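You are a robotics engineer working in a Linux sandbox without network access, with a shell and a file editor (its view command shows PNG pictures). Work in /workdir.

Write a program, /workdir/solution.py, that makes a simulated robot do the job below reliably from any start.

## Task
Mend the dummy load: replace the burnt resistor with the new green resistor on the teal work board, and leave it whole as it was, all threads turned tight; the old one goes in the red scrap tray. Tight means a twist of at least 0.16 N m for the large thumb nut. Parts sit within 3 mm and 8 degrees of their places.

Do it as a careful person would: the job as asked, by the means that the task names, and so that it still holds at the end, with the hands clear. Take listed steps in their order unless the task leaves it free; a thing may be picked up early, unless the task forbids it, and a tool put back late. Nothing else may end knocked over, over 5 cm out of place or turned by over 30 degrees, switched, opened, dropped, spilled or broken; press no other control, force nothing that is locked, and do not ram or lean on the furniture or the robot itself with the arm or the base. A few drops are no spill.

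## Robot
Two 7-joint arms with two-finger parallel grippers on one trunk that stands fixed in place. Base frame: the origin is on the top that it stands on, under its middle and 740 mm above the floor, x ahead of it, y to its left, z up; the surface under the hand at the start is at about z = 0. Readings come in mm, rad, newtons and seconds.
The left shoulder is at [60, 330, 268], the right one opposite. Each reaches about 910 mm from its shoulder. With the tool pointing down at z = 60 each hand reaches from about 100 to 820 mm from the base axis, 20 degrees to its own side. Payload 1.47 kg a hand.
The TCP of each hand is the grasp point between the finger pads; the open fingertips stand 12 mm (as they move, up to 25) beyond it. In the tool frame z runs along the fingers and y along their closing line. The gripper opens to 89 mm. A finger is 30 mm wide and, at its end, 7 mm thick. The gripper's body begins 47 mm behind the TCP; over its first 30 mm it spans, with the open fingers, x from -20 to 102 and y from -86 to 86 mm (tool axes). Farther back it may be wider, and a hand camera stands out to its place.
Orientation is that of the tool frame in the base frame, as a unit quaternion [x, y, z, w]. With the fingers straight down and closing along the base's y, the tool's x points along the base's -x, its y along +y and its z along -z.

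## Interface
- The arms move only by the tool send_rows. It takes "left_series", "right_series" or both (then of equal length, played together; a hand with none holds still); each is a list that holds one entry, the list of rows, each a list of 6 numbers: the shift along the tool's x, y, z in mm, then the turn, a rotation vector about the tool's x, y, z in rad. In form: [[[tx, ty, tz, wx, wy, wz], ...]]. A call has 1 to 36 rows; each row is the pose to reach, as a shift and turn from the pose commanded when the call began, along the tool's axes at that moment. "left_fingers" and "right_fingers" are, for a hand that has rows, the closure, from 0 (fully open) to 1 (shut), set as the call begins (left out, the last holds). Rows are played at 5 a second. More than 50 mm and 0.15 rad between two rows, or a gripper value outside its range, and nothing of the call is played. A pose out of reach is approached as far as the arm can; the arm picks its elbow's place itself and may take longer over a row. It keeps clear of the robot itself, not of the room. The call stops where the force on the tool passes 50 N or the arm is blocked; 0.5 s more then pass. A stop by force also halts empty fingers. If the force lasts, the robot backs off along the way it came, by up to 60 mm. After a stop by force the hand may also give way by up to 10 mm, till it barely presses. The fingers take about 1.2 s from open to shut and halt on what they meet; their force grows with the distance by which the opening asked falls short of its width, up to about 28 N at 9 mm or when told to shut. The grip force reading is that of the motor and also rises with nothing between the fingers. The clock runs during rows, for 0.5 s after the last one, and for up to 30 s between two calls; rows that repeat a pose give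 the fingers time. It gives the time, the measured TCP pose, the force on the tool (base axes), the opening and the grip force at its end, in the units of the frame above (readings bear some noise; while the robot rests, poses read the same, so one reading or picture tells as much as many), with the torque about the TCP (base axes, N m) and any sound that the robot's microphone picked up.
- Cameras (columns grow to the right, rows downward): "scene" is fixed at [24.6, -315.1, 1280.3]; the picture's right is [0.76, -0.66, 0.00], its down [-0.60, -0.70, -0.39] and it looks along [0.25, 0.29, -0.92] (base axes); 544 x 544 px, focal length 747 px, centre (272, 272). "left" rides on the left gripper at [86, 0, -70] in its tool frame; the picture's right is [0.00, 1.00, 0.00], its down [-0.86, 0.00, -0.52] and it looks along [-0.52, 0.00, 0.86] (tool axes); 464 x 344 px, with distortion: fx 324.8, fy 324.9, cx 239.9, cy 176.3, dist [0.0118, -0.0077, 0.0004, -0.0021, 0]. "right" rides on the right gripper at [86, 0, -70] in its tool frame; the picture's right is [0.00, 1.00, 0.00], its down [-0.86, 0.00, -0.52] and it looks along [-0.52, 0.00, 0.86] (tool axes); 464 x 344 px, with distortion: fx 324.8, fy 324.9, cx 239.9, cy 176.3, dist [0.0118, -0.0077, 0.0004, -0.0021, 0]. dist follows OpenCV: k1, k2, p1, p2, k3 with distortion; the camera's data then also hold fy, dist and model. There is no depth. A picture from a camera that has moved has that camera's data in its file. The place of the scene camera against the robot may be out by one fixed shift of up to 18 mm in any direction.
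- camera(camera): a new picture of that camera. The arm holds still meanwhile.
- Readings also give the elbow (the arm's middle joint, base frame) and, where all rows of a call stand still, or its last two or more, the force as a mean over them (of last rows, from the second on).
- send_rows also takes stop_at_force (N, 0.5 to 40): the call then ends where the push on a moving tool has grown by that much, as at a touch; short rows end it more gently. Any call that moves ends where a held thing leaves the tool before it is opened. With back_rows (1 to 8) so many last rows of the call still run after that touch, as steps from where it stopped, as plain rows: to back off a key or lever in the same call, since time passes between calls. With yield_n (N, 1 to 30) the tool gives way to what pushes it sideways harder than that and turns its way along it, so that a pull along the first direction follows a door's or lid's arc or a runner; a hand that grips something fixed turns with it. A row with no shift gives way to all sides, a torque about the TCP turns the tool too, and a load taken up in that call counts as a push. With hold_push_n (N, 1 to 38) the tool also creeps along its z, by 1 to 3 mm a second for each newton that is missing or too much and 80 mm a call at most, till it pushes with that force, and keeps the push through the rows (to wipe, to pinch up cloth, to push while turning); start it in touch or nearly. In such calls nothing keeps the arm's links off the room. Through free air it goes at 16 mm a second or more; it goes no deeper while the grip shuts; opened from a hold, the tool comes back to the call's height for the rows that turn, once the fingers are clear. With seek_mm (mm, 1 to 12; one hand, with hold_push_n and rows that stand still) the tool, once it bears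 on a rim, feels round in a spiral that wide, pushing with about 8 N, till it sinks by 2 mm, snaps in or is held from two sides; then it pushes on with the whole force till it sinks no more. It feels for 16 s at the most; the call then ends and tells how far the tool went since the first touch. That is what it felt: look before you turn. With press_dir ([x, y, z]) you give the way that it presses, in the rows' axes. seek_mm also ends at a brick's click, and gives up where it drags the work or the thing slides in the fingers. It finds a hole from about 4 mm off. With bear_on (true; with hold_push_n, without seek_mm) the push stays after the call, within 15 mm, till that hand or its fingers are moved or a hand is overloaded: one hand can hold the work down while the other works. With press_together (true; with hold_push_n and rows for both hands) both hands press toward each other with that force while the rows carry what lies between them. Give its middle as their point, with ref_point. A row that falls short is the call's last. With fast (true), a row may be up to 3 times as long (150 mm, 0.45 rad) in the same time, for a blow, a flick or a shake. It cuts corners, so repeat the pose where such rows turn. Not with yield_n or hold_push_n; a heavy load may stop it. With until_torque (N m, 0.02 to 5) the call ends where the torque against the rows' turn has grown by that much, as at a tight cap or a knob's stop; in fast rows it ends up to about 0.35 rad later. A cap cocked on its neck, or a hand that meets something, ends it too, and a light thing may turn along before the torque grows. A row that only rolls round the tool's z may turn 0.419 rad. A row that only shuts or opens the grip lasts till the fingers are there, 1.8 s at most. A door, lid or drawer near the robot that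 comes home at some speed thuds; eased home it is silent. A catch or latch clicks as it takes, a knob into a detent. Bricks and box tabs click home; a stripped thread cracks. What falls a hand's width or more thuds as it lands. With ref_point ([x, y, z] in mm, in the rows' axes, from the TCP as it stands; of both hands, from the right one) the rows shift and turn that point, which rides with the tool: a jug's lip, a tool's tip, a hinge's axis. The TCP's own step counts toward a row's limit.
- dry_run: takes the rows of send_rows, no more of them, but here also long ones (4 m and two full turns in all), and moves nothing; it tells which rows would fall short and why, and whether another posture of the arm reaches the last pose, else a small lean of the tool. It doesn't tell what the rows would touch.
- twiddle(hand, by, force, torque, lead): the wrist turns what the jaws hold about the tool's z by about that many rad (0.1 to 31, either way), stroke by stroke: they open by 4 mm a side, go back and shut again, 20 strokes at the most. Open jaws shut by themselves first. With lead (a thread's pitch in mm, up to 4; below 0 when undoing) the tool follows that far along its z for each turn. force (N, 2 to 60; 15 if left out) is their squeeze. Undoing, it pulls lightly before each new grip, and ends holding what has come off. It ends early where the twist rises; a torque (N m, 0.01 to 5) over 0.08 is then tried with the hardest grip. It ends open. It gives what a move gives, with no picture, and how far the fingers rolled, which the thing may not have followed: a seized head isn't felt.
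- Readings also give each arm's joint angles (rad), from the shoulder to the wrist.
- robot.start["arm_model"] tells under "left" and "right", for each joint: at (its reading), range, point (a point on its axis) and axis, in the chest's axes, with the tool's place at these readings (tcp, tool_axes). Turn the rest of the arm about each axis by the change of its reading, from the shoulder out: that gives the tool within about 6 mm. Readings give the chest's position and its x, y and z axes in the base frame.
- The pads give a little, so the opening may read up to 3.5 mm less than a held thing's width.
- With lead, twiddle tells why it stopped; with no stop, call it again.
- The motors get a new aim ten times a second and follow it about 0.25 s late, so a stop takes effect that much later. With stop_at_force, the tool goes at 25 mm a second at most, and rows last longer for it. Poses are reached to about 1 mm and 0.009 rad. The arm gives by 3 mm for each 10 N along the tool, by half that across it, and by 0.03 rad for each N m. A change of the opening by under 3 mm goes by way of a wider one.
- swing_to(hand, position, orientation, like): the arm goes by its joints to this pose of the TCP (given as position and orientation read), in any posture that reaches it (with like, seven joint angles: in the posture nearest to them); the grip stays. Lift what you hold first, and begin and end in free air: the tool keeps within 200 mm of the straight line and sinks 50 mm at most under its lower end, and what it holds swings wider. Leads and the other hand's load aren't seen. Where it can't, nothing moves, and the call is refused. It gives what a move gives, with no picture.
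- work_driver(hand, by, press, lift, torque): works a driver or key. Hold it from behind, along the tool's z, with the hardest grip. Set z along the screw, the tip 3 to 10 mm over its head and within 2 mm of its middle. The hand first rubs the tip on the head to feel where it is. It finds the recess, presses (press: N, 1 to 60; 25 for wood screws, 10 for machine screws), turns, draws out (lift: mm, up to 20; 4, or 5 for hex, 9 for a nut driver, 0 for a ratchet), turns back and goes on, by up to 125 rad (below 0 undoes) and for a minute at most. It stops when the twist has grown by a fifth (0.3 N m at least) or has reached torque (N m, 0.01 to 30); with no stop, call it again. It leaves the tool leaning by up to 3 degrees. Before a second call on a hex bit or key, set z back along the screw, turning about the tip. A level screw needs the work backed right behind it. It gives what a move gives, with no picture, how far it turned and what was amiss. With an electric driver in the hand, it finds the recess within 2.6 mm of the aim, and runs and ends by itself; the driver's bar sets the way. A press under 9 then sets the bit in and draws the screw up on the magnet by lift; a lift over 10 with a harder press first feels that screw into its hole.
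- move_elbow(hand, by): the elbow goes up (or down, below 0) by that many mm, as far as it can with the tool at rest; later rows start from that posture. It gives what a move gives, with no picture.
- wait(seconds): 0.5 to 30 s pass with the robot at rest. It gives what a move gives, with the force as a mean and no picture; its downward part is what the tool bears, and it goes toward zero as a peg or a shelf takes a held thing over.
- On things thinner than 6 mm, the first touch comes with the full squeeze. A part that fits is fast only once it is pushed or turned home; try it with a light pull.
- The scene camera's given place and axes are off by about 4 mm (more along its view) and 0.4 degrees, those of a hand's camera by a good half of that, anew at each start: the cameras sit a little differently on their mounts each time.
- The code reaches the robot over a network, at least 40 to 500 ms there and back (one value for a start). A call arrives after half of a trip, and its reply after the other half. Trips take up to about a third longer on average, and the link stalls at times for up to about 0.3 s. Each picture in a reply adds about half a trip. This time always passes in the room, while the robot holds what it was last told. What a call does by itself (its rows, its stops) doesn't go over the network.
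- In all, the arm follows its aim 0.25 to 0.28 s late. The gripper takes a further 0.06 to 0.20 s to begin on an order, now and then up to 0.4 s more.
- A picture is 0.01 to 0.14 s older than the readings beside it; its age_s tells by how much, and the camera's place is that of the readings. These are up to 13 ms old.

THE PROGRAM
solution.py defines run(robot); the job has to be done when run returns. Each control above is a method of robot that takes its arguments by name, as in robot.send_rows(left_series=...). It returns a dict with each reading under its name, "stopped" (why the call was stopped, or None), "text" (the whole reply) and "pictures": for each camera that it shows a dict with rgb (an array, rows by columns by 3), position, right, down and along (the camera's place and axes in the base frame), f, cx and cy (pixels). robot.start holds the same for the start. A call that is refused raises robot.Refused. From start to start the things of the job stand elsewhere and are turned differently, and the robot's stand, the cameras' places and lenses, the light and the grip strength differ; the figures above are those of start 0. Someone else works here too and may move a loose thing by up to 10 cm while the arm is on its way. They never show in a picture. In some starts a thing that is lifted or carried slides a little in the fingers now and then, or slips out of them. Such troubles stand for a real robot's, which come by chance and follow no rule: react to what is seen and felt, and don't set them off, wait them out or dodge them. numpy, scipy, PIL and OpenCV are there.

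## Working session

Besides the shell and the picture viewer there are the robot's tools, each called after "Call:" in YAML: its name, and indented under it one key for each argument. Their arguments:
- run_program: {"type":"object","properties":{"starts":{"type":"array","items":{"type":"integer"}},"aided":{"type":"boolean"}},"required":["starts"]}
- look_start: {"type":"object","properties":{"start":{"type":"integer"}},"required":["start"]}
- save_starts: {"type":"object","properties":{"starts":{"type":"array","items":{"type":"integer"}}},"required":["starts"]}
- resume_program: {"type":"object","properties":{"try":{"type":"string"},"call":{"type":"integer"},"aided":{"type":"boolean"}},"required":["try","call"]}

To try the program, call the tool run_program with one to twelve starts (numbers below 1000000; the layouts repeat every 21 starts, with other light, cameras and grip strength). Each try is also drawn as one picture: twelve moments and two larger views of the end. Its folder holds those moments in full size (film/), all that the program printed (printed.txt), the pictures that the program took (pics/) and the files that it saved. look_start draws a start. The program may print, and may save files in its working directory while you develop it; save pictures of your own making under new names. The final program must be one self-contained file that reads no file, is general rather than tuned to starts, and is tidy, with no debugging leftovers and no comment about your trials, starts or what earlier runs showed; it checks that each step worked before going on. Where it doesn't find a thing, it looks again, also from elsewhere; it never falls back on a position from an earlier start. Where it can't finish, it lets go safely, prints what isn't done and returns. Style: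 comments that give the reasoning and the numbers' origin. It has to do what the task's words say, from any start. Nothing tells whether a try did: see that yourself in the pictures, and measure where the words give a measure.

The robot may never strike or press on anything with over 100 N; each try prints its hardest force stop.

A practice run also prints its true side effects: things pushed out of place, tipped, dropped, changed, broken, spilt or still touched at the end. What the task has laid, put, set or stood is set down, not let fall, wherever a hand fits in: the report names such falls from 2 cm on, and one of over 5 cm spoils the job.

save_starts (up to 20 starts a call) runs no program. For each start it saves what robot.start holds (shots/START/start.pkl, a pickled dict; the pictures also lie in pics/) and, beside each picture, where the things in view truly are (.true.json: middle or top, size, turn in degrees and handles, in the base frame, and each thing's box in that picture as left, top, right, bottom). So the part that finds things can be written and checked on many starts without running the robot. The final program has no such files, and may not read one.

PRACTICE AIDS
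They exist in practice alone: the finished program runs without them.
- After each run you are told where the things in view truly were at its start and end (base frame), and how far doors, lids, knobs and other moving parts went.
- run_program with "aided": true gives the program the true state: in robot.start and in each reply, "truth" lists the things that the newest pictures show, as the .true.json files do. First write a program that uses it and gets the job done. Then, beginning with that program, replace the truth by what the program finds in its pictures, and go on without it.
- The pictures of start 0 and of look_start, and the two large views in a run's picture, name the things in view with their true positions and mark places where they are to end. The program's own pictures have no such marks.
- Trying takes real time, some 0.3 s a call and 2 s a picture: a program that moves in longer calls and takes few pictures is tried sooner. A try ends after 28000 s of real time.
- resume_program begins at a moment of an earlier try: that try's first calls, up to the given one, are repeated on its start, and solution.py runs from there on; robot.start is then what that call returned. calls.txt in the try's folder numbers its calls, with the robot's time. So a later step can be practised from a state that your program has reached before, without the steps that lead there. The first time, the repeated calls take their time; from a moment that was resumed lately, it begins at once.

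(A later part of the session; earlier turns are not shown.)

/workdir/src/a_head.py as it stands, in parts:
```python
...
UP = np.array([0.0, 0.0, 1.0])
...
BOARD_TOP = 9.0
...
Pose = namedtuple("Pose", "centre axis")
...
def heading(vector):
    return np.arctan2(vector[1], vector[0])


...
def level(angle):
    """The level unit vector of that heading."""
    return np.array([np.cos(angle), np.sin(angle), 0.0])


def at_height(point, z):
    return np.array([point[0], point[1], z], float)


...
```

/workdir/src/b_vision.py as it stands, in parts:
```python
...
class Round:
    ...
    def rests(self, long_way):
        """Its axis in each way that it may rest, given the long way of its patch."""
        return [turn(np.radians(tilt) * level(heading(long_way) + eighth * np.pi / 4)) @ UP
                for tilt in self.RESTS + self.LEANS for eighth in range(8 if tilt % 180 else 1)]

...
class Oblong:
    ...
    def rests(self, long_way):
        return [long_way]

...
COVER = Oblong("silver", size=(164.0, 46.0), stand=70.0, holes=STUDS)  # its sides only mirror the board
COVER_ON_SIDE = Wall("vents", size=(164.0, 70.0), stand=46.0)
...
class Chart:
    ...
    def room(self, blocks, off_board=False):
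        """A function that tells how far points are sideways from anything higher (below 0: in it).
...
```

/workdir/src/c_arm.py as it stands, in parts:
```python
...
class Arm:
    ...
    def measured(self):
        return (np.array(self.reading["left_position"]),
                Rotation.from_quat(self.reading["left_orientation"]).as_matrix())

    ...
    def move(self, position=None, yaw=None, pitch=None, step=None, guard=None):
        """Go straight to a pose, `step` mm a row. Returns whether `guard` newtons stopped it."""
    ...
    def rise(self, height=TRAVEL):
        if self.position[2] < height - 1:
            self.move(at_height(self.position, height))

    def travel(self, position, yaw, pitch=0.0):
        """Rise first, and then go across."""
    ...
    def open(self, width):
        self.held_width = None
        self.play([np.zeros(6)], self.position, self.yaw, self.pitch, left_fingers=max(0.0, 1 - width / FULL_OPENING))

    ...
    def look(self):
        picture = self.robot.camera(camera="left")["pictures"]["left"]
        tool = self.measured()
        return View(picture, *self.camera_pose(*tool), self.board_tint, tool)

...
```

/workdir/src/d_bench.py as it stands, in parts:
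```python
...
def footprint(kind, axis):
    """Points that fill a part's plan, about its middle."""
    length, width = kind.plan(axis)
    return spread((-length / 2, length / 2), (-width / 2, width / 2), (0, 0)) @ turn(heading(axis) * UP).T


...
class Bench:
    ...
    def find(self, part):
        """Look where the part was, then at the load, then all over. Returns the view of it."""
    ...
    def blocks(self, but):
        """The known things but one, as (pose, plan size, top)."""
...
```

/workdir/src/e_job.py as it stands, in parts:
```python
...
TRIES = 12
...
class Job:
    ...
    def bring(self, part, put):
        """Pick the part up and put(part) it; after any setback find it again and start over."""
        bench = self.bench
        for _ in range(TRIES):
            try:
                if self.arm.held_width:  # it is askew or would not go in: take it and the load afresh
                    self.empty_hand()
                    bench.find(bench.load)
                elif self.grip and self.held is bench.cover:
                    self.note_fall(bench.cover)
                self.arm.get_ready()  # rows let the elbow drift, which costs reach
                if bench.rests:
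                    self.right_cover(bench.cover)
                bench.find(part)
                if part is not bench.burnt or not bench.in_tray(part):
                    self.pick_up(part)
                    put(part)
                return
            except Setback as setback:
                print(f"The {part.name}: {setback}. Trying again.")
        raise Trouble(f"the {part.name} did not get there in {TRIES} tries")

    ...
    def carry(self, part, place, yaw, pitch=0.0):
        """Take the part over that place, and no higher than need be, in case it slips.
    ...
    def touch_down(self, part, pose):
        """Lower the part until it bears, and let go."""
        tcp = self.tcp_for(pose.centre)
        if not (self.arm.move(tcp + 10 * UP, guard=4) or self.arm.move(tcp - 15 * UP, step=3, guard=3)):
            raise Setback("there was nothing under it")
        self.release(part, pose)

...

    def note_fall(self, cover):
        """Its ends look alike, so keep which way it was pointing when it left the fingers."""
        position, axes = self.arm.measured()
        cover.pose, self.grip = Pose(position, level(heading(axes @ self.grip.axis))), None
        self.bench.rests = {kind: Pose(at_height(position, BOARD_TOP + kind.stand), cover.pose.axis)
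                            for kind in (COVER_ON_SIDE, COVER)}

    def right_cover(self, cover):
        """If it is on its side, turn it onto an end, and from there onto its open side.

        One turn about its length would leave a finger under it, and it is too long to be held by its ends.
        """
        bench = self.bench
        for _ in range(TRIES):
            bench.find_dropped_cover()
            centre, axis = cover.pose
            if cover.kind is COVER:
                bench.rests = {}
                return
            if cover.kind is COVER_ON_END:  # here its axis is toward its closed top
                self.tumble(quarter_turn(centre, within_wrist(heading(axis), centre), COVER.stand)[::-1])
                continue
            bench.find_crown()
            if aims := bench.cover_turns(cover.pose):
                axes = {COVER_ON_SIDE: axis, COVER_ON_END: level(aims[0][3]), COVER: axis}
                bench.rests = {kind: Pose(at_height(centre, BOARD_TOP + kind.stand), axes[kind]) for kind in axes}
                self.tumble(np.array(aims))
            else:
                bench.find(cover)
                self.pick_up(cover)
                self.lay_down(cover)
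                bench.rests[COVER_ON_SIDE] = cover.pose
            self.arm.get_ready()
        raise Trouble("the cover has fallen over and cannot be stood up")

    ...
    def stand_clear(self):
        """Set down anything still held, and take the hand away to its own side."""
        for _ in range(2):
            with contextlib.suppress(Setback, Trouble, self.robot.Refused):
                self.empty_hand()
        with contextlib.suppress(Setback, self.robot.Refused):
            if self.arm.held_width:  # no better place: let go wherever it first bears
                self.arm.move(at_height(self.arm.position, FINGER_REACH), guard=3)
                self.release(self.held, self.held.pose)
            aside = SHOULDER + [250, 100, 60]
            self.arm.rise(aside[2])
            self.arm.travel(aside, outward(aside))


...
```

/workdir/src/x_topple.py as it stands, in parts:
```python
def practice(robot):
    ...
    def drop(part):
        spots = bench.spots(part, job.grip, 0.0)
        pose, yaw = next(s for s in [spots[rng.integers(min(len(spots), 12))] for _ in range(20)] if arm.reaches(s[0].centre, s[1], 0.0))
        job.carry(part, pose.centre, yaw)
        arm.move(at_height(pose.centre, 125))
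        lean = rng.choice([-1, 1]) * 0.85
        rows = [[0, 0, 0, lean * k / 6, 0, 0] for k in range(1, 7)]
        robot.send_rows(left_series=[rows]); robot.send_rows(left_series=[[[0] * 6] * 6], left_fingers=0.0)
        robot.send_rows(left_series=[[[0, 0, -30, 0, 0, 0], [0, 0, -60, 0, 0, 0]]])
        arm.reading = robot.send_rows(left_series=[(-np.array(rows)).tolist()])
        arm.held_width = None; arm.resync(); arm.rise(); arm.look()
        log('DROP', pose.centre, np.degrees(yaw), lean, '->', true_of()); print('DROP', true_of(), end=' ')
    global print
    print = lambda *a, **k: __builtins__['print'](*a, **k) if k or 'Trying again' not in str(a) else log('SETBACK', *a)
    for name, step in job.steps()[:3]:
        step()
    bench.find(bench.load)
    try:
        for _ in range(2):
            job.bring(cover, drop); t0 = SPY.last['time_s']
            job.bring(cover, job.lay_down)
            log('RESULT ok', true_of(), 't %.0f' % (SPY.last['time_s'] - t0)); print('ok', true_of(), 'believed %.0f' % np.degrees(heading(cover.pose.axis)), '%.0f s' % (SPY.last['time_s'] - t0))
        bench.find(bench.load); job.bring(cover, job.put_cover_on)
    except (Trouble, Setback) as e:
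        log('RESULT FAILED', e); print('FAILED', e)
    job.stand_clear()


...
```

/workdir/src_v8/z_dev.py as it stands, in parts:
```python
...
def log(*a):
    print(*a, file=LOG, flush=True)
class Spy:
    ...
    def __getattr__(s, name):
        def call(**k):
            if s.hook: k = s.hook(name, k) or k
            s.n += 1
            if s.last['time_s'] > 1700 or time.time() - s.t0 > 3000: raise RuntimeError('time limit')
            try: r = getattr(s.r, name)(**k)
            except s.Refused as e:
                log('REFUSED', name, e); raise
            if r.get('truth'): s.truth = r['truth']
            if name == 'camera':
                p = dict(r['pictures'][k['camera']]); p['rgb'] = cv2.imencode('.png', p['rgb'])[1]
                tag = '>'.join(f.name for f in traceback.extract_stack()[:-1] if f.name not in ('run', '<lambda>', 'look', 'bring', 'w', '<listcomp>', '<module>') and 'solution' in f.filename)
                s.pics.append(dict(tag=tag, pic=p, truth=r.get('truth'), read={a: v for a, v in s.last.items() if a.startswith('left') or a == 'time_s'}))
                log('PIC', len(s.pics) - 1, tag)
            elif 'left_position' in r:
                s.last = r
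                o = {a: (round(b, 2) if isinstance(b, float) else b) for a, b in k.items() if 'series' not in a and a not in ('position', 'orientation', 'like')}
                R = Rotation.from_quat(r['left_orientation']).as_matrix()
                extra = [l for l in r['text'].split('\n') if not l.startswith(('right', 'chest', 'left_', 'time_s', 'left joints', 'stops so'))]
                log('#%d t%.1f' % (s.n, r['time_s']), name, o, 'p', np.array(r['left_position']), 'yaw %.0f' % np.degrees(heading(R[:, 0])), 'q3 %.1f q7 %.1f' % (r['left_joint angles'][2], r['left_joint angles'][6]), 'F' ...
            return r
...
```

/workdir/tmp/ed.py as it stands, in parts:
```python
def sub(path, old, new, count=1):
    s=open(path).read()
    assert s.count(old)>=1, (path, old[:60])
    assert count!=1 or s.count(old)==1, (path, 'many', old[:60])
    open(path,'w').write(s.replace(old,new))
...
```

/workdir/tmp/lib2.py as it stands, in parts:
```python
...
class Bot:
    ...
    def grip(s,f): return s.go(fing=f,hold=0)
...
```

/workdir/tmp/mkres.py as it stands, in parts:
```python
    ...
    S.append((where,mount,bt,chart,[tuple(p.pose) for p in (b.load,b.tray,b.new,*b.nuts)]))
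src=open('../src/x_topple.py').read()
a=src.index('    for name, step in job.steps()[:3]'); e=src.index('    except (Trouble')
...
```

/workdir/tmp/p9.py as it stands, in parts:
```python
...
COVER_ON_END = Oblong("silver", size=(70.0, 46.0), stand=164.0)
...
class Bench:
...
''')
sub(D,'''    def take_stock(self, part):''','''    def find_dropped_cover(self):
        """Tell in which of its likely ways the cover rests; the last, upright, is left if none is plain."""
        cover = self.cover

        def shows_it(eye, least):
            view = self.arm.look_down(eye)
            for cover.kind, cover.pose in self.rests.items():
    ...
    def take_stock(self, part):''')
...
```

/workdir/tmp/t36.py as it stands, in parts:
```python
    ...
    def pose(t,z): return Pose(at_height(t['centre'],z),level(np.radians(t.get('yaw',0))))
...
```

View /workdir/runs/043_start3/film.png

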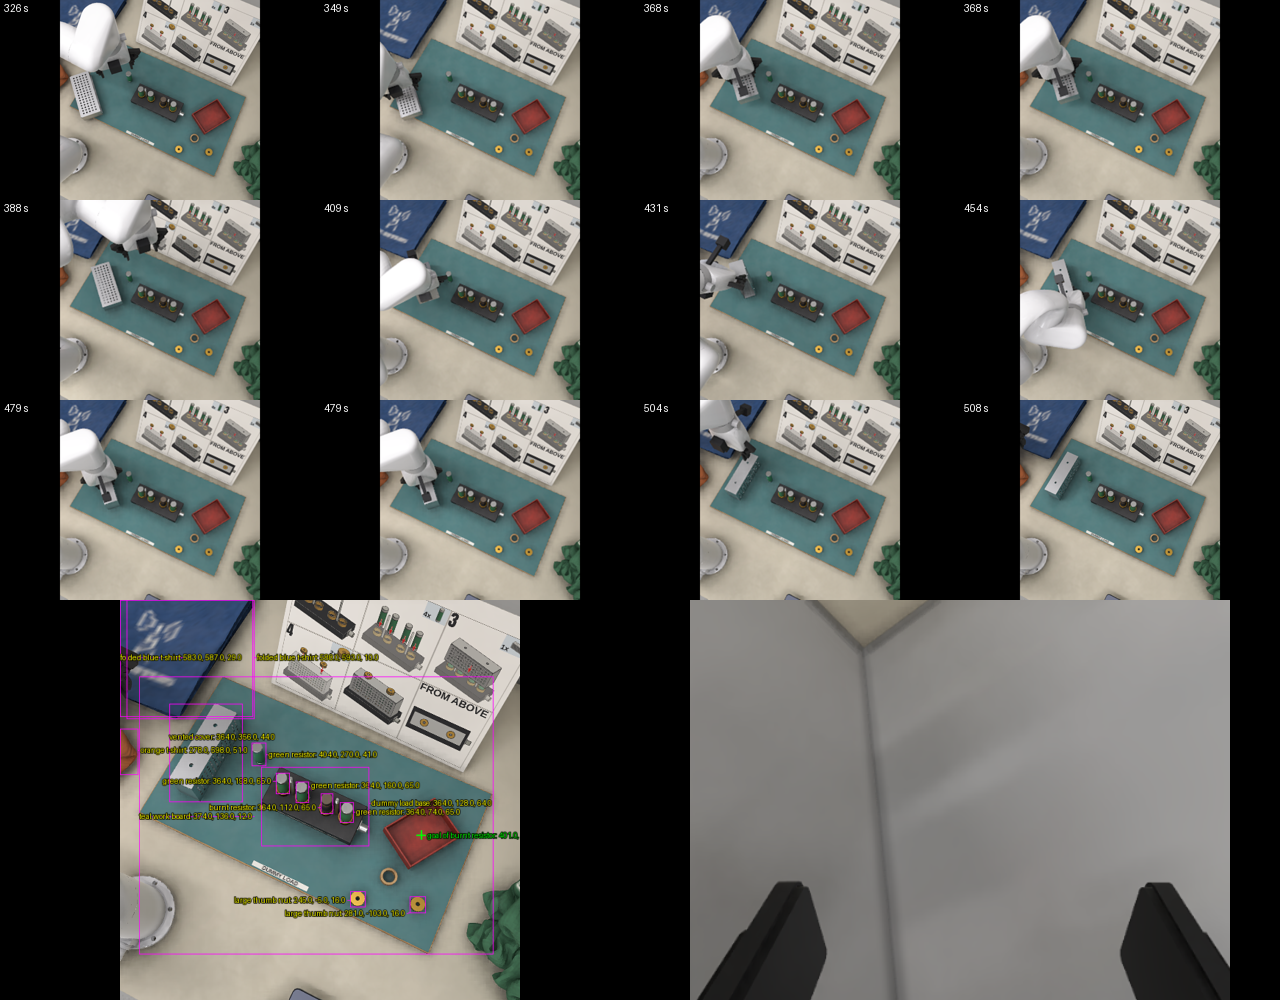

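```bash
cd /workdir/tmp; python3 - <<'E'
s=open('p9.py').read()
s=s.replace('''        cover = self.cover

        def shows_it(eye, least):''','''        cover = self.cover
        self.rests[cover.kind] = cover.pose

        def shows_it(eye, least):''')
s=s.replace('''        position, axes = self.arm.measured()
        cover.pose, self.grip = Pose(position, level(heading(axes @ self.grip.axis))), None
        self.bench.rests = {kind: Pose(at_height(position, BOARD_TOP + kind.stand), cover.pose.axis)
                            for kind in (COVER_ON_SIDE, COVER)}
''','''        position, axes = self.arm.measured()
        self.bench.expect_cover(position, dict.fromkeys((COVER_ON_SIDE, COVER), level(heading(axes @ self.grip.axis))))
        self.grip = None
''')
s=s.replace('''    def note_fall(self, cover):''','''    def note_fall(self):''').replace('self.note_fall(bench.cover)','self.note_fall()')
s=s.replace('''sub(D,\'\'\'    def take_stock(self, part):\'\'\',\'\'\'    def find_dropped_cover(self):''','''sub(D,\'\'\'    def take_stock(self, part):\'\'\',\'\'\'    def expect_cover(self, place, axes):
        """The cover is about to be sought near that place, as any of these kinds, each with its axis."""
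        self.rests = {kind: Pose(at_height(place, BOARD_TOP + kind.stand), axis) for kind, axis in axes.items()}
        self.cover.pose = self.rests[self.cover.kind]

    def find_dropped_cover(self):''')
s=s.replace('''                axes = {COVER_ON_SIDE: axis, COVER_ON_END: level(aims[0][3]), COVER: axis}
                bench.rests = {kind: Pose(at_height(centre, BOARD_TOP + kind.stand), axes[kind]) for kind in axes}
''','''                bench.expect_cover(centre, {COVER_ON_SIDE: axis, COVER_ON_END: level(aims[0][3]), COVER: axis})
''')
s=s.replace('''                bench.rests[COVER_ON_SIDE] = cover.pose
''','')
s=s.replace('''            if cover.kind is COVER:
                bench.rests = {}
                return
''','''            if cover.kind is COVER:
                return
''')
s+='''
sub(J,"""                    put(part)
                return
""","""                    put(part)
                bench.rests = {}
                return
""")
'''
open('p9.py','w').write(s)
s=open('../src/x_topple.py').read()
a=s.index("        job.carry(part, pose.centre, yaw)"); b=s.index("        log('DROP'")
s=s[:a]+'''        job.carry(part, pose.centre, yaw); job.touch_down(part, pose); bench.find(part)
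        c, axis = part.pose; room = bench.chart.room(bench.blocks(part)); left = np.cross(UP, axis)
        free = [room(at_height(c + 58 * k * left, 9.5) + footprint(COVER_ON_SIDE, axis)) + rng.uniform(0, 10) for k in (1, -1)]
        lean = (1, -1)[int(np.argmax(free))]
        arm.travel(at_height(c - 42 * lean * left, 160), yaw); arm.open(0.1)
        arm.move(at_height(c - 42 * lean * left, 94), guard=5); arm.move(at_height(c + 12 * lean * left, 94), guard=8)
        robot.wait(seconds=1.5); arm.rise(); arm.open(68); arm.look()
        job.grip = Pose(np.array([0, 0, 1.]), np.array([1., 0, 0]))
'''+s[b:]
s=s.replace("for _ in range(2):","for _ in range(1):").replace("    bench.find(bench.load)\n    try:","    bench.find(bench.load)\n    global TRIES\n    TRIES = 6\n    try:")
s=s.replace("            job.bring(cover, job.lay_down)\n","            bench.find(bench.load); job.bring(cover, job.put_cover_on)\n").replace("        bench.find(bench.load); job.bring(cover, job.put_cover_on)\n    except","    except")
s=s.replace("            bench.find(bench.load); job.bring(cover, job.put_cover_on)\n","            job.bring(cover, job.put_cover_on)\n")
open('../src/x_topple.py','w').write(s)
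E
python3 p9.py; cd ..; sed -i "s/> 1700 or time.time() - s.t0 > 3000/> 1000 or time.time() - s.t0 > 1200/" src/z_dev.py; ./build.sh z_dev.py x_topple.py; sed -n 8,36p src/x_topple.py; diff src_v8/e_job.py src/e_job.py; grep -l "cover: it slipped" runs/0[23]*/printed.txt | sed 's/.*start//;s/.printed.txt//' | sort -n | uniq | tr '\n' ' '
```

```text
1983 ../solution.py
        return [(t['centre'], t['yaw'], t.get('tilt')) for t in SPY.truth or [] if t['name'] == 'vented cover' and 'centre' in t]
    def drop(part):
        spots = bench.spots(part, job.grip, 0.0)
        pose, yaw = next(s for s in [spots[rng.integers(min(len(spots), 12))] for _ in range(20)] if arm.reaches(s[0].centre, s[1], 0.0))
        job.carry(part, pose.centre, yaw); job.touch_down(part, pose); bench.find(part)
        c, axis = part.pose; room = bench.chart.room(bench.blocks(part)); left = np.cross(UP, axis)
        free = [room(at_height(c + 58 * k * left, 9.5) + footprint(COVER_ON_SIDE, axis)) + rng.uniform(0, 10) for k in (1, -1)]
        lean = (1, -1)[int(np.argmax(free))]
        arm.travel(at_height(c - 42 * lean * left, 160), yaw); arm.open(0.1)
        arm.move(at_height(c - 42 * lean * left, 94), guard=5); arm.move(at_height(c + 12 * lean * left, 94), guard=8)
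        robot.wait(seconds=1.5); arm.rise(); arm.open(68); arm.look()
        job.grip = Pose(np.array([0, 0, 1.]), np.array([1., 0, 0]))
        log('DROP', pose.centre, np.degrees(yaw), lean, '->', true_of()); print('DROP', true_of(), end=' ')
    global print
    print = lambda *a, **k: __builtins__['print'](*a, **k) if k or 'Trying again' not in str(a) else log('SETBACK', *a)
    for name, step in job.steps()[:3]:
        step()
    bench.find(bench.load)
    global TRIES
    TRIES = 6
    try:
        for _ in range(1):
            job.bring(cover, drop); t0 = SPY.last['time_s']
            job.bring(cover, job.put_cover_on)
            log('RESULT ok', true_of(), 't %.0f' % (SPY.last['time_s'] - t0)); print('ok', true_of(), 'believed %.0f' % np.degrees(heading(cover.pose.axis)), '%.0f s' % (SPY.last['time_s'] - t0))
    except (Trouble, Setback) as e:
        log('RESULT FAILED', e); print('FAILED', e)
    job.stand_clear()

52a53,54
>                 elif self.grip and self.held is bench.cover:
>                     self.note_fall()
53a56,57
>                 if bench.rests:
>                     self.right_cover(bench.cover)
57a62
>                 bench.rests = {}
210a216,265
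> 
>     # A cover that has slipped out
> 
>     def note_fall(self):
>         """Its ends look alike, so keep which way it was pointing when it left the fingers."""
>         position, axes = self.arm.measured()
>         self.bench.expect_cover(position, dict.fromkeys((COVER_ON_SIDE, COVER), level(heading(axes @ self.grip.axis))))
>         self.grip = None
> 
>     def right_cover(self, cover):
>         """If it is on its side, turn it onto an end, and from there onto its open side.
> 
>         One turn about its length would leave a finger under it, and it is too long to be held by its ends.
>         """
>         bench = self.bench
>         for _ in range(TRIES):
>             bench.find_dropped_cover()
>             centre, axis = cover.pose
>             if cover.kind is COVER:
>                 return
>             if cover.kind is COVER_ON_END:  # here its axis is toward its closed top
>                 self.tumble(quarter_turn(centre, within_wrist(heading(axis), centre), COVER.stand)[::-1])
>                 continue
>             bench.find_crown()
>             if aims := bench.cover_turns(cover.pose):
>                 bench.expect_cover(centre, {COVER_ON_SIDE: axis, COVER_ON_END: level(aims[0][3]), COVER: axis})
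>                 self.tumble(np.array(aims))
>             else:
>                 bench.find(cover)
>                 self.pick_up(cover)
>                 self.lay_down(cover)
>             self.arm.get_ready()
>         raise Trouble("the cover has fallen over and cannot be stood up")
> 
>     def tumble(self, aims):
>         """Take the cover 10 mm below the first aim, turn it through the others, and set it down."""
>         arm, clear = self.arm, BOARD_TOP + COVER_ON_END.stand + 90  # a flat hand hangs 45 mm below its TCP
>         arm.open(FULL_OPENING)
>         arm.rise(clear)
>         arm.travel(at_height(aims[0], clear), *aims[0, 3:])
>         try:
>             if arm.move(aims[0, :3] - 10 * UP, guard=6):
>                 raise Setback("the fingers could not get round it")
>             arm.shut()
>             if any(arm.move(aim[:3], *aim[3:], guard=10) for aim in aims):
>                 raise Setback("it is caught on something")
>             arm.move(arm.position - 20 * UP, step=3, guard=3)
>         finally:
>             arm.open(FULL_OPENING)
>             arm.rise(clear)
44 46 48 51 53 55 59 63 79 90 94 95 
```

```bash
cd /workdir; ls; cat build.sh; wc -l solution.py src/*; cat src/x_topple.py 2>/dev/null || cat x_topple.py
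```

```text
build.sh
pics
runs
shots
solution.py
src
src_v1
src_v2
src_v3
src_v4
src_v5
src_v6
src_v7
src_v8
start0
tmp
#!/bin/bash
# build.sh [extra files in src]
cd /workdir/src; cat a_head.py b_vision.py c_arm.py d_bench.py e_job.py "$@" > ../solution.py; python3 -c "
import ast;ast.parse(open('/workdir/solution.py').read())" && wc -l ../solution.py
  1983 solution.py
    87 src/a_head.py
   512 src/b_vision.py
   215 src/c_arm.py
   604 src/d_bench.py
   451 src/e_job.py
    47 src/x_drop.py
     9 src/x_dry.py
    31 src/x_leaf.py
    16 src/x_loose.py
    34 src/x_lost.py
    15 src/x_probe.py
    34 src/x_reach.py
    45 src/x_res.py
    17 src/x_shift.py
    40 src/x_topple.py
    19 src/x_torque.py
    74 src/z_dev.py
  4233 total


def practice(robot):
    """Drill: let the cover fall on its side, and stand it up again."""
    rng = np.random.default_rng(int(np.asarray(robot.start['pictures']['scene']['rgb']).sum()) % 100000)
    job = Job(robot); arm, bench = job.arm, job.bench; cover = bench.cover
    def true_of():
        return [(t['centre'], t['yaw'], t.get('tilt')) for t in SPY.truth or [] if t['name'] == 'vented cover' and 'centre' in t]
    def drop(part):
        spots = bench.spots(part, job.grip, 0.0)
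        pose, yaw = next(s for s in [spots[rng.integers(min(len(spots), 12))] for _ in range(20)] if arm.reaches(s[0].centre, s[1], 0.0))
        job.carry(part, pose.centre, yaw); job.touch_down(part, pose); bench.find(part)
        c, axis = part.pose; room = bench.chart.room(bench.blocks(part)); left = np.cross(UP, axis)
        free = [room(at_height(c + 58 * k * left, 9.5) + footprint(COVER_ON_SIDE, axis)) + rng.uniform(0, 10) for k in (1, -1)]
        lean = (1, -1)[int(np.argmax(free))]
        arm.travel(at_height(c - 42 * lean * left, 160), yaw); arm.open(0.1)
        arm.move(at_height(c - 42 * lean * left, 94), guard=5); arm.move(at_height(c + 12 * lean * left, 94), guard=8)
        robot.wait(seconds=1.5); arm.rise(); arm.open(68); arm.look()
        job.grip = Pose(np.array([0, 0, 1.]), np.array([1., 0, 0]))
        log('DROP', pose.centre, np.degrees(yaw), lean, '->', true_of()); print('DROP', true_of(), end=' ')
    global print
    print = lambda *a, **k: __builtins__['print'](*a, **k) if k or 'Trying again' not in str(a) else log('SETBACK', *a)
    for name, step in job.steps()[:3]:
        step()
    bench.find(bench.load)
    global TRIES
    TRIES = 6
    try:
        for _ in range(1):
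            job.bring(cover, drop); t0 = SPY.last['time_s']
            job.bring(cover, job.put_cover_on)
            log('RESULT ok', true_of(), 't %.0f' % (SPY.last['time_s'] - t0)); print('ok', true_of(), 'believed %.0f' % np.degrees(heading(cover.pose.axis)), '%.0f s' % (SPY.last['time_s'] - t0))
    except (Trouble, Setback) as e:
        log('RESULT FAILED', e); print('FAILED', e)
    job.stand_clear()


after(Bench, 'find_dropped_cover', lambda b, r: log('  dropped', b.cover.kind.size, b.cover.pose.centre, b.cover.pose.axis.round(2).tolist(), [(t['centre'], t['yaw'], t.get('tilt')) for t in SPY.truth or [] if t['name'] == 'vented cover' and 'centre' in t]))
after(Bench, 'find_crown', lambda b, r: log('  crown', b.crown))
after(Job, 'tumble', lambda j, r, a: log('== t%.0f tumble' % SPY.last['time_s'], a[0], a[-1]))
```

Call:
run_program:
  starts: [44,49,52,57,55,59]
  aided: true

```text
start 44: the program ran to its end; ended at 667 s after 365 calls; force stops 0; side effects: none; picture: runs/044_start44/film.png
truly, at the start (base frame, mm): green resistor middle [271.0, 153.0, 41.0], turned -107.0 degrees; vented cover middle [364.0, 136.0, 68.0], turned -90.0 degrees; large thumb nut middle [364.0, 179.0, 110.0], turned -90.0 degrees; large thumb nut middle [364.0, 93.0, 110.0], turned -90.0 degrees; red scrap tray top [397.0, -49.0, 13.0], turned 100.0 degrees; red scrap tray middle [397.0, -49.0, 22.0], turned -80.0 degrees; folded blue t-shirt middle [582.0, 587.0, 29.0], turned -89.0 degrees; dummy load base middle [364.0, 128.0, 64.0], turned -90.0 degrees; folded blue t-shirt middle [588.0, 594.0, 10.0], turned -91.0 degrees; teal work board middle [374.0, 136.0, 12.0], turned -90.0 degrees; orange t-shirt middle [278.0, 598.0, 51.0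], its own corners (two of the hem, then the upper outer ends) [[279.0, 684.0, 1.0], [250.0, 646.0, 2.0], [187.0, 520.0, 1.0], [207.0, 664.0, 1.0]], the middle of its top edge [241.0, 544.0, 77.0], 11% lying open; dummy load leaflet middle [652.0, 113.0, 133.0], turned -90.0 degrees; green t-shirt middle [329.0, -318.0, 42.0], its own corners (two of the hem, then the upper outer ends) [[293.0, -197.0, 2.0], [195.0, -351.0, 11.0], [265.0, -376.0, 11.0], [343.0, -264.0, 1.0]], the middle of its top edge [277.0, -423.0, 8.0], 12% lying open
truly, at the end (base frame, mm): green resistor middle [271.0, 153.0, 41.0], turned -107.0 degrees; vented cover middle [364.0, 136.0, 68.0], turned -90.0 degrees; large thumb nut middle [300.0, -101.0, 16.0], turned 157.0 degrees; large thumb nut middle [276.0, 30.0, 16.0], turned 28.0 degrees; red scrap tray top [397.0, -49.0, 13.0], turned 100.0 degrees; orange t-shirt middle [278.0, 598.0, 51.0], its own corners (two of the hem, then the upper outer ends) [[279.0, 684.0, 1.0], [250.0, 646.0, 2.0], [187.0, 520.0, 1.0], [207.0, 664.0, 1.0]], the middle of its top edge [241.0, 544.0, 77.0], 11% lying open; dummy load base middle [364.0, 128.0, 64.0], turned -90.0 degrees; folded blue t-shirt middle [582.0, 587.0, 29.0], turned -89.0 degrees; teal work board middle [374.0, 136.0, 12.0], turned -90.0 degrees
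DROP [([523.0, 245.0, 32.0], -91.0, 90)] ok [([364.0, 136.0, 68.0], -90.0, 0)] believed -90 234 s
wall 514 sim 666 pics 57

start 49: the program ran to its end; ended at 561 s after 313 calls; force stops 0; side effects: none; picture: runs/044_start49/film.png
truly, at the start (base frame, mm): green resistor middle [447.0, -40.0, 41.0], turned -38.0 degrees; vented cover middle [364.0, -14.0, 68.0], turned -90.0 degrees; large thumb nut middle [364.0, 29.0, 110.0], turned -90.0 degrees; large thumb nut middle [364.0, -57.0, 110.0], turned -90.0 degrees; red scrap tray top [217.0, -215.0, 13.0], turned -120.0 degrees; dummy load base middle [364.0, -22.0, 64.0], turned -90.0 degrees; teal work board middle [374.0, -14.0, 12.0], turned -90.0 degrees; red scrap tray middle [217.0, -215.0, 22.0], turned 60.0 degrees; green t-shirt middle [329.0, -468.0, 42.0], its own corners (two of the hem, then the upper outer ends) [[293.0, -347.0, 2.0], [195.0, -501.0, 11.0], [265.0, -526.0, 11.0], [343.0, -414.0, 1.0]], the middle of its top edge [277.0, -573.0, 8.0], 12% lying open; dummy load leaflet middle [662.0, -4.0, 133.0], turned -91.0 degrees
truly, at the end (base frame, mm): green resistor middle [447.0, -40.0, 41.0], turned -38.0 degrees; vented cover middle [364.0, -14.0, 68.0], turned -90.0 degrees; large thumb nut middle [275.0, -126.0, 16.0], turned 4.0 degrees; orange t-shirt middle [278.0, 448.0, 51.0], its own corners (two of the hem, then the upper outer ends) [[279.0, 534.0, 1.0], [250.0, 496.0, 2.0], [187.0, 370.0, 1.0], [207.0, 514.0, 1.0]], the middle of its top edge [241.0, 394.0, 77.0], 11% lying open; folded blue t-shirt middle [582.0, 437.0, 29.0], turned -89.0 degrees; folded blue t-shirt middle [588.0, 444.0, 10.0], turned -91.0 degrees
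DROP [([394.0, 232.0, 32.0], 0.0, 90)] ok [([364.0, -14.0, 68.0], -90.0, 0)] believed -90 178 s
wall 453 sim 561 pics 44

start 52: the program ran to its end; ended at 999 s after 660 calls; force stops 0; side effects: none; picture: runs/044_start52/film.png
truly, at the start (base frame, mm): green resistor middle [224.0, 97.0, 41.0], turned 153.0 degrees; vented cover middle [314.0, 36.0, 68.0], turned -90.0 degrees; large thumb nut middle [314.0, 79.0, 110.0], turned -90.0 degrees; large thumb nut middle [314.0, -7.0, 110.0], turned -90.0 degrees; red scrap tray top [223.0, -205.0, 13.0], turned 166.0 degrees; red scrap tray middle [223.0, -205.0, 22.0], turned -14.0 degrees; dummy load base middle [314.0, 28.0, 64.0], turned -90.0 degrees; dummy load leaflet middle [608.0, 31.0, 133.0], turned -92.0 degrees; teal work board middle [324.0, 36.0, 12.0], turned -90.0 degrees; green t-shirt middle [279.0, -418.0, 42.0], its own corners (two of the hem, then the upper outer ends) [[243.0, -297.0, 2.0], [145.0, -451.0, 11.0], [215.0, -476.0, 11.0], [293.0, -364.0, 1.0]], the middle of its top edge [227.0, -523.0, 8.0], 12% lying open; folded blue t-shirt middle [532.0, 487.0, 29.0], turned -89.0 degrees; orange t-shirt middle [228.0, 498.0, 51.0], its own corners (two of the hem, then the upper outer ends) [[229.0, 584.0, 1.0], [200.0, 546.0, 2.0], [137.0, 420.0, 1.0], [157.0, 564.0, 1.0]], the middle of its top edge [191.0, 444.0, 77.0], 11% lying open; folded blue t-shirt middle [538.0, 494.0, 10.0], turned -91.0 degrees
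truly, at the end (base frame, mm): green resistor middle [314.0, 98.0, 65.0], turned -90.0 degrees; green resistor middle [314.0, 60.0, 65.0], turned -90.0 degrees; green resistor middle [224.0, 97.0, 41.0], turned 153.0 degrees; green resistor middle [314.0, -26.0, 65.0], turned -91.0 degrees; vented cover middle [334.0, 226.0, 44.0], turned 0.0 degrees; large thumb nut middle [359.0, -143.0, 16.0], turned -5.0 degrees; large thumb nut middle [214.0, -84.0, 16.0], turned 6.0 degrees; burnt resistor middle [314.0, 12.0, 65.0], turned -91.0 degrees; red scrap tray top [223.0, -205.0, 13.0], turned 166.0 degrees; orange t-shirt middle [228.0, 498.0, 51.0], its own corners (two of the hem, then the upper outer ends) [[229.0, 584.0, 1.0], [200.0, 546.0, 2.0], [137.0, 420.0, 1.0], [157.0, 564.0, 1.0]], the middle of its top edge [191.0, 444.0, 77.0], 11% lying open; folded blue t-shirt middle [532.0, 487.0, 29.0], turned -89.0 degrees; folded blue t-shirt middle [538.0, 494.0, 10.0], turned -91.0 degrees
DROP [([468.0, 37.0, 32.0], 90.0, 90)] FAILED the cover did not get there in 6 tries
wall 817 sim 999 pics 139

start 57: the program ran to its end; ended at 1002 s after 638 calls; force stops 0; side effects: none; picture: runs/044_start57/film.png
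truly, at the start (base frame, mm): green resistor middle [365.0, 166.0, 41.0], turned -32.0 degrees; vented cover middle [314.0, 36.0, 68.0], turned -90.0 degrees; large thumb nut middle [314.0, 79.0, 110.0], turned -90.0 degrees; large thumb nut middle [314.0, -7.0, 110.0], turned -90.0 degrees; red scrap tray top [337.0, -181.0, 13.0], turned 163.0 degrees; dummy load base middle [314.0, 28.0, 64.0], turned -90.0 degrees; teal work board middle [324.0, 36.0, 12.0], turned -90.0 degrees; red scrap tray middle [337.0, -181.0, 22.0], turned -17.0 degrees; dummy load leaflet middle [615.0, 78.0, 133.0], turned -89.0 degrees; green t-shirt middle [278.0, -418.0, 42.0], its own corners (two of the hem, then the upper outer ends) [[242.0, -297.0, 2.0], [145.0, -451.0, 11.0], [215.0, -476.0, 11.0], [292.0, -365.0, 1.0]], the middle of its top edge [227.0, -523.0, 8.0], 12% lying open; orange t-shirt middle [228.0, 498.0, 51.0], its own corners (two of the hem, then the upper outer ends) [[229.0, 584.0, 1.0], [200.0, 546.0, 2.0], [137.0, 420.0, 1.0], [158.0, 564.0, 1.0]], the middle of its top edge [191.0, 444.0, 77.0], 11% lying open
truly, at the end (base frame, mm): green resistor middle [314.0, 98.0, 65.0], turned -90.0 degrees; green resistor middle [314.0, 60.0, 65.0], turned -90.0 degrees; green resistor middle [365.0, 166.0, 41.0], turned -32.0 degrees; green resistor middle [314.0, -26.0, 65.0], turned -90.0 degrees; vented cover middle [330.0, 252.0, 44.0], turned 0.0 degrees; large thumb nut middle [405.0, -96.0, 16.0], turned -4.0 degrees; large thumb nut middle [226.0, -84.0, 16.0], turned 5.0 degrees; burnt resistor middle [314.0, 12.0, 65.0], turned -90.0 degrees; red scrap tray top [337.0, -181.0, 13.0], turned 163.0 degrees; dummy load base middle [314.0, 28.0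, 64.0], turned -90.0 degrees; teal work board middle [324.0, 36.0, 12.0], turned -90.0 degrees; orange t-shirt middle [228.0, 498.0, 51.0], its own corners (two of the hem, then the upper outer ends) [[229.0, 584.0, 1.0], [200.0, 546.0, 2.0], [137.0, 420.0, 1.0], [158.0, 564.0, 1.0]], the middle of its top edge [191.0, 444.0, 77.0], 11% lying open; dummy load leaflet middle [615.0, 78.0, 133.0], turned -89.0 degrees; folded blue t-shirt middle [533.0, 489.0, 29.0], turned -89.0 degrees; folded blue t-shirt middle [538.0, 494.0, 10.0], turned -92.0 degrees
DROP [([345.0, 305.0, 32.0], -1.0, 90)] CRASH RuntimeError('time limit')
wall 847 sim 1002 pics 142

start 55: the program ran to its end; ended at 452 s after 282 calls; force stops 0; side effects: none; picture: runs/044_start55/film.png
truly, at the start (base frame, mm): green resistor middle [272.0, 107.0, 41.0], turned 67.0 degrees; vented cover middle [364.0, 86.0, 68.0], turned -90.0 degrees; large thumb nut middle [364.0, 129.0, 110.0], turned -90.0 degrees; large thumb nut middle [364.0, 43.0, 110.0], turned -90.0 degrees; red scrap tray top [439.0, -119.0, 13.0], turned 90.0 degrees; red scrap tray middle [439.0, -119.0, 22.0], turned -90.0 degrees; dummy load base middle [364.0, 78.0, 64.0], turned -90.0 degrees; teal work board middle [374.0, 86.0, 12.0], turned -90.0 degrees; dummy load leaflet middle [652.0, 49.0, 133.0], turned -90.0 degrees; green t-shirt middle [329.0, -368.0, 42.0], its own corners (two of the hem, then the upper outer ends) [[293.0, -247.0, 2.0], [195.0, -401.0, 11.0], [265.0, -426.0, 11.0], [343.0, -314.0, 1.0]], the middle of its top edge [277.0, -473.0, 8.0], 12% lying open
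truly, at the end (base frame, mm): green resistor middle [363.0, 148.0, 65.0], turned -90.0 degrees; green resistor middle [364.0, 110.0, 65.0], turned -90.0 degrees; green resistor middle [272.0, 107.0, 41.0], turned 67.0 degrees; green resistor middle [364.0, 24.0, 65.0], turned -90.0 degrees; vented cover middle [518.0, 145.0, 32.0], turned -90.0 degrees; large thumb nut middle [349.0, -156.0, 16.0], turned 67.0 degrees; large thumb nut middle [266.0, -143.0, 16.0], turned 124.0 degrees; burnt resistor middle [364.0, 62.0, 65.0], turned -90.0 degrees; red scrap tray top [439.0, -119.0, 13.0], turned 90.0 degrees; orange t-shirt middle [278.0, 548.0, 51.0], its own corners (two of the hem, then the upper outer ends) [[279.0, 634.0, 1.0], [250.0, 596.0, 2.0], [187.0, 470.0, 1.0], [207.0, 614.0, 1.0]], the middle of its top edge [241.0, 494.0, 77.0], 11% lying open; folded blue t-shirt middle [582.0, 537.0, 29.0], turned -89.0 degrees; folded blue t-shirt middle [588.0, 544.0, 10.0], turned -91.0 degrees
DROP [([518.0, 145.0, 32.0], -90.0, 90)] FAILED the cover is nowhere to be seen
wall 380 sim 452 pics 54

start 59: the program ran to its end; ended at 553 s after 318 calls; force stops 0; side effects: none; picture: runs/044_start59/film.png
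truly, at the start (base frame, mm): green resistor middle [243.0, 52.0, 41.0], turned 65.0 degrees; vented cover middle [364.0, 36.0, 68.0], turned -90.0 degrees; large thumb nut middle [364.0, 79.0, 110.0], turned -90.0 degrees; large thumb nut middle [364.0, -7.0, 110.0], turned -90.0 degrees; red scrap tray top [363.0, -203.0, 13.0], turned 146.0 degrees; red scrap tray middle [363.0, -203.0, 22.0], turned -34.0 degrees; dummy load base middle [364.0, 28.0, 64.0], turned -90.0 degrees; teal work board middle [374.0, 36.0, 12.0], turned -90.0 degrees; dummy load leaflet middle [656.0, 57.0, 133.0], turned -93.0 degrees; green t-shirt middle [329.0, -418.0, 42.0], its own corners (two of the hem, then the upper outer ends) [[293.0, -297.0, 2.0], [195.0, -451.0, 11.0], [265.0, -476.0, 11.0], [343.0, -364.0, 1.0]], the middle of its top edge [277.0, -523.0, 8.0], 12% lying open
truly, at the end (base frame, mm): green resistor middle [243.0, 52.0, 41.0], turned 65.0 degrees; vented cover middle [364.0, 35.0, 68.0], turned -90.0 degrees; large thumb nut middle [431.0, -127.0, 16.0], turned 79.0 degrees; large thumb nut middle [252.0, -90.0, 16.0], turned -1.0 degrees; red scrap tray top [363.0, -203.0, 13.0], turned 146.0 degrees; orange t-shirt middle [278.0, 498.0, 51.0], its own corners (two of the hem, then the upper outer ends) [[279.0, 584.0, 1.0], [250.0, 546.0, 2.0], [187.0, 420.0, 1.0], [207.0, 564.0, 1.0]], the middle of its top edge [241.0, 444.0, 77.0], 11% lying open; folded blue t-shirt middle [582.0, 487.0, 29.0], turned -89.0 degrees; folded blue t-shirt middle [588.0, 494.0, 10.0], turned -91.0 degrees
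DROP [([462.0, 251.0, 32.0], -45.0, 90)] ok [([364.0, 35.0, 68.0], -90.0, 0)] believed -90 188 s
wall 438 sim 553 pics 44
```

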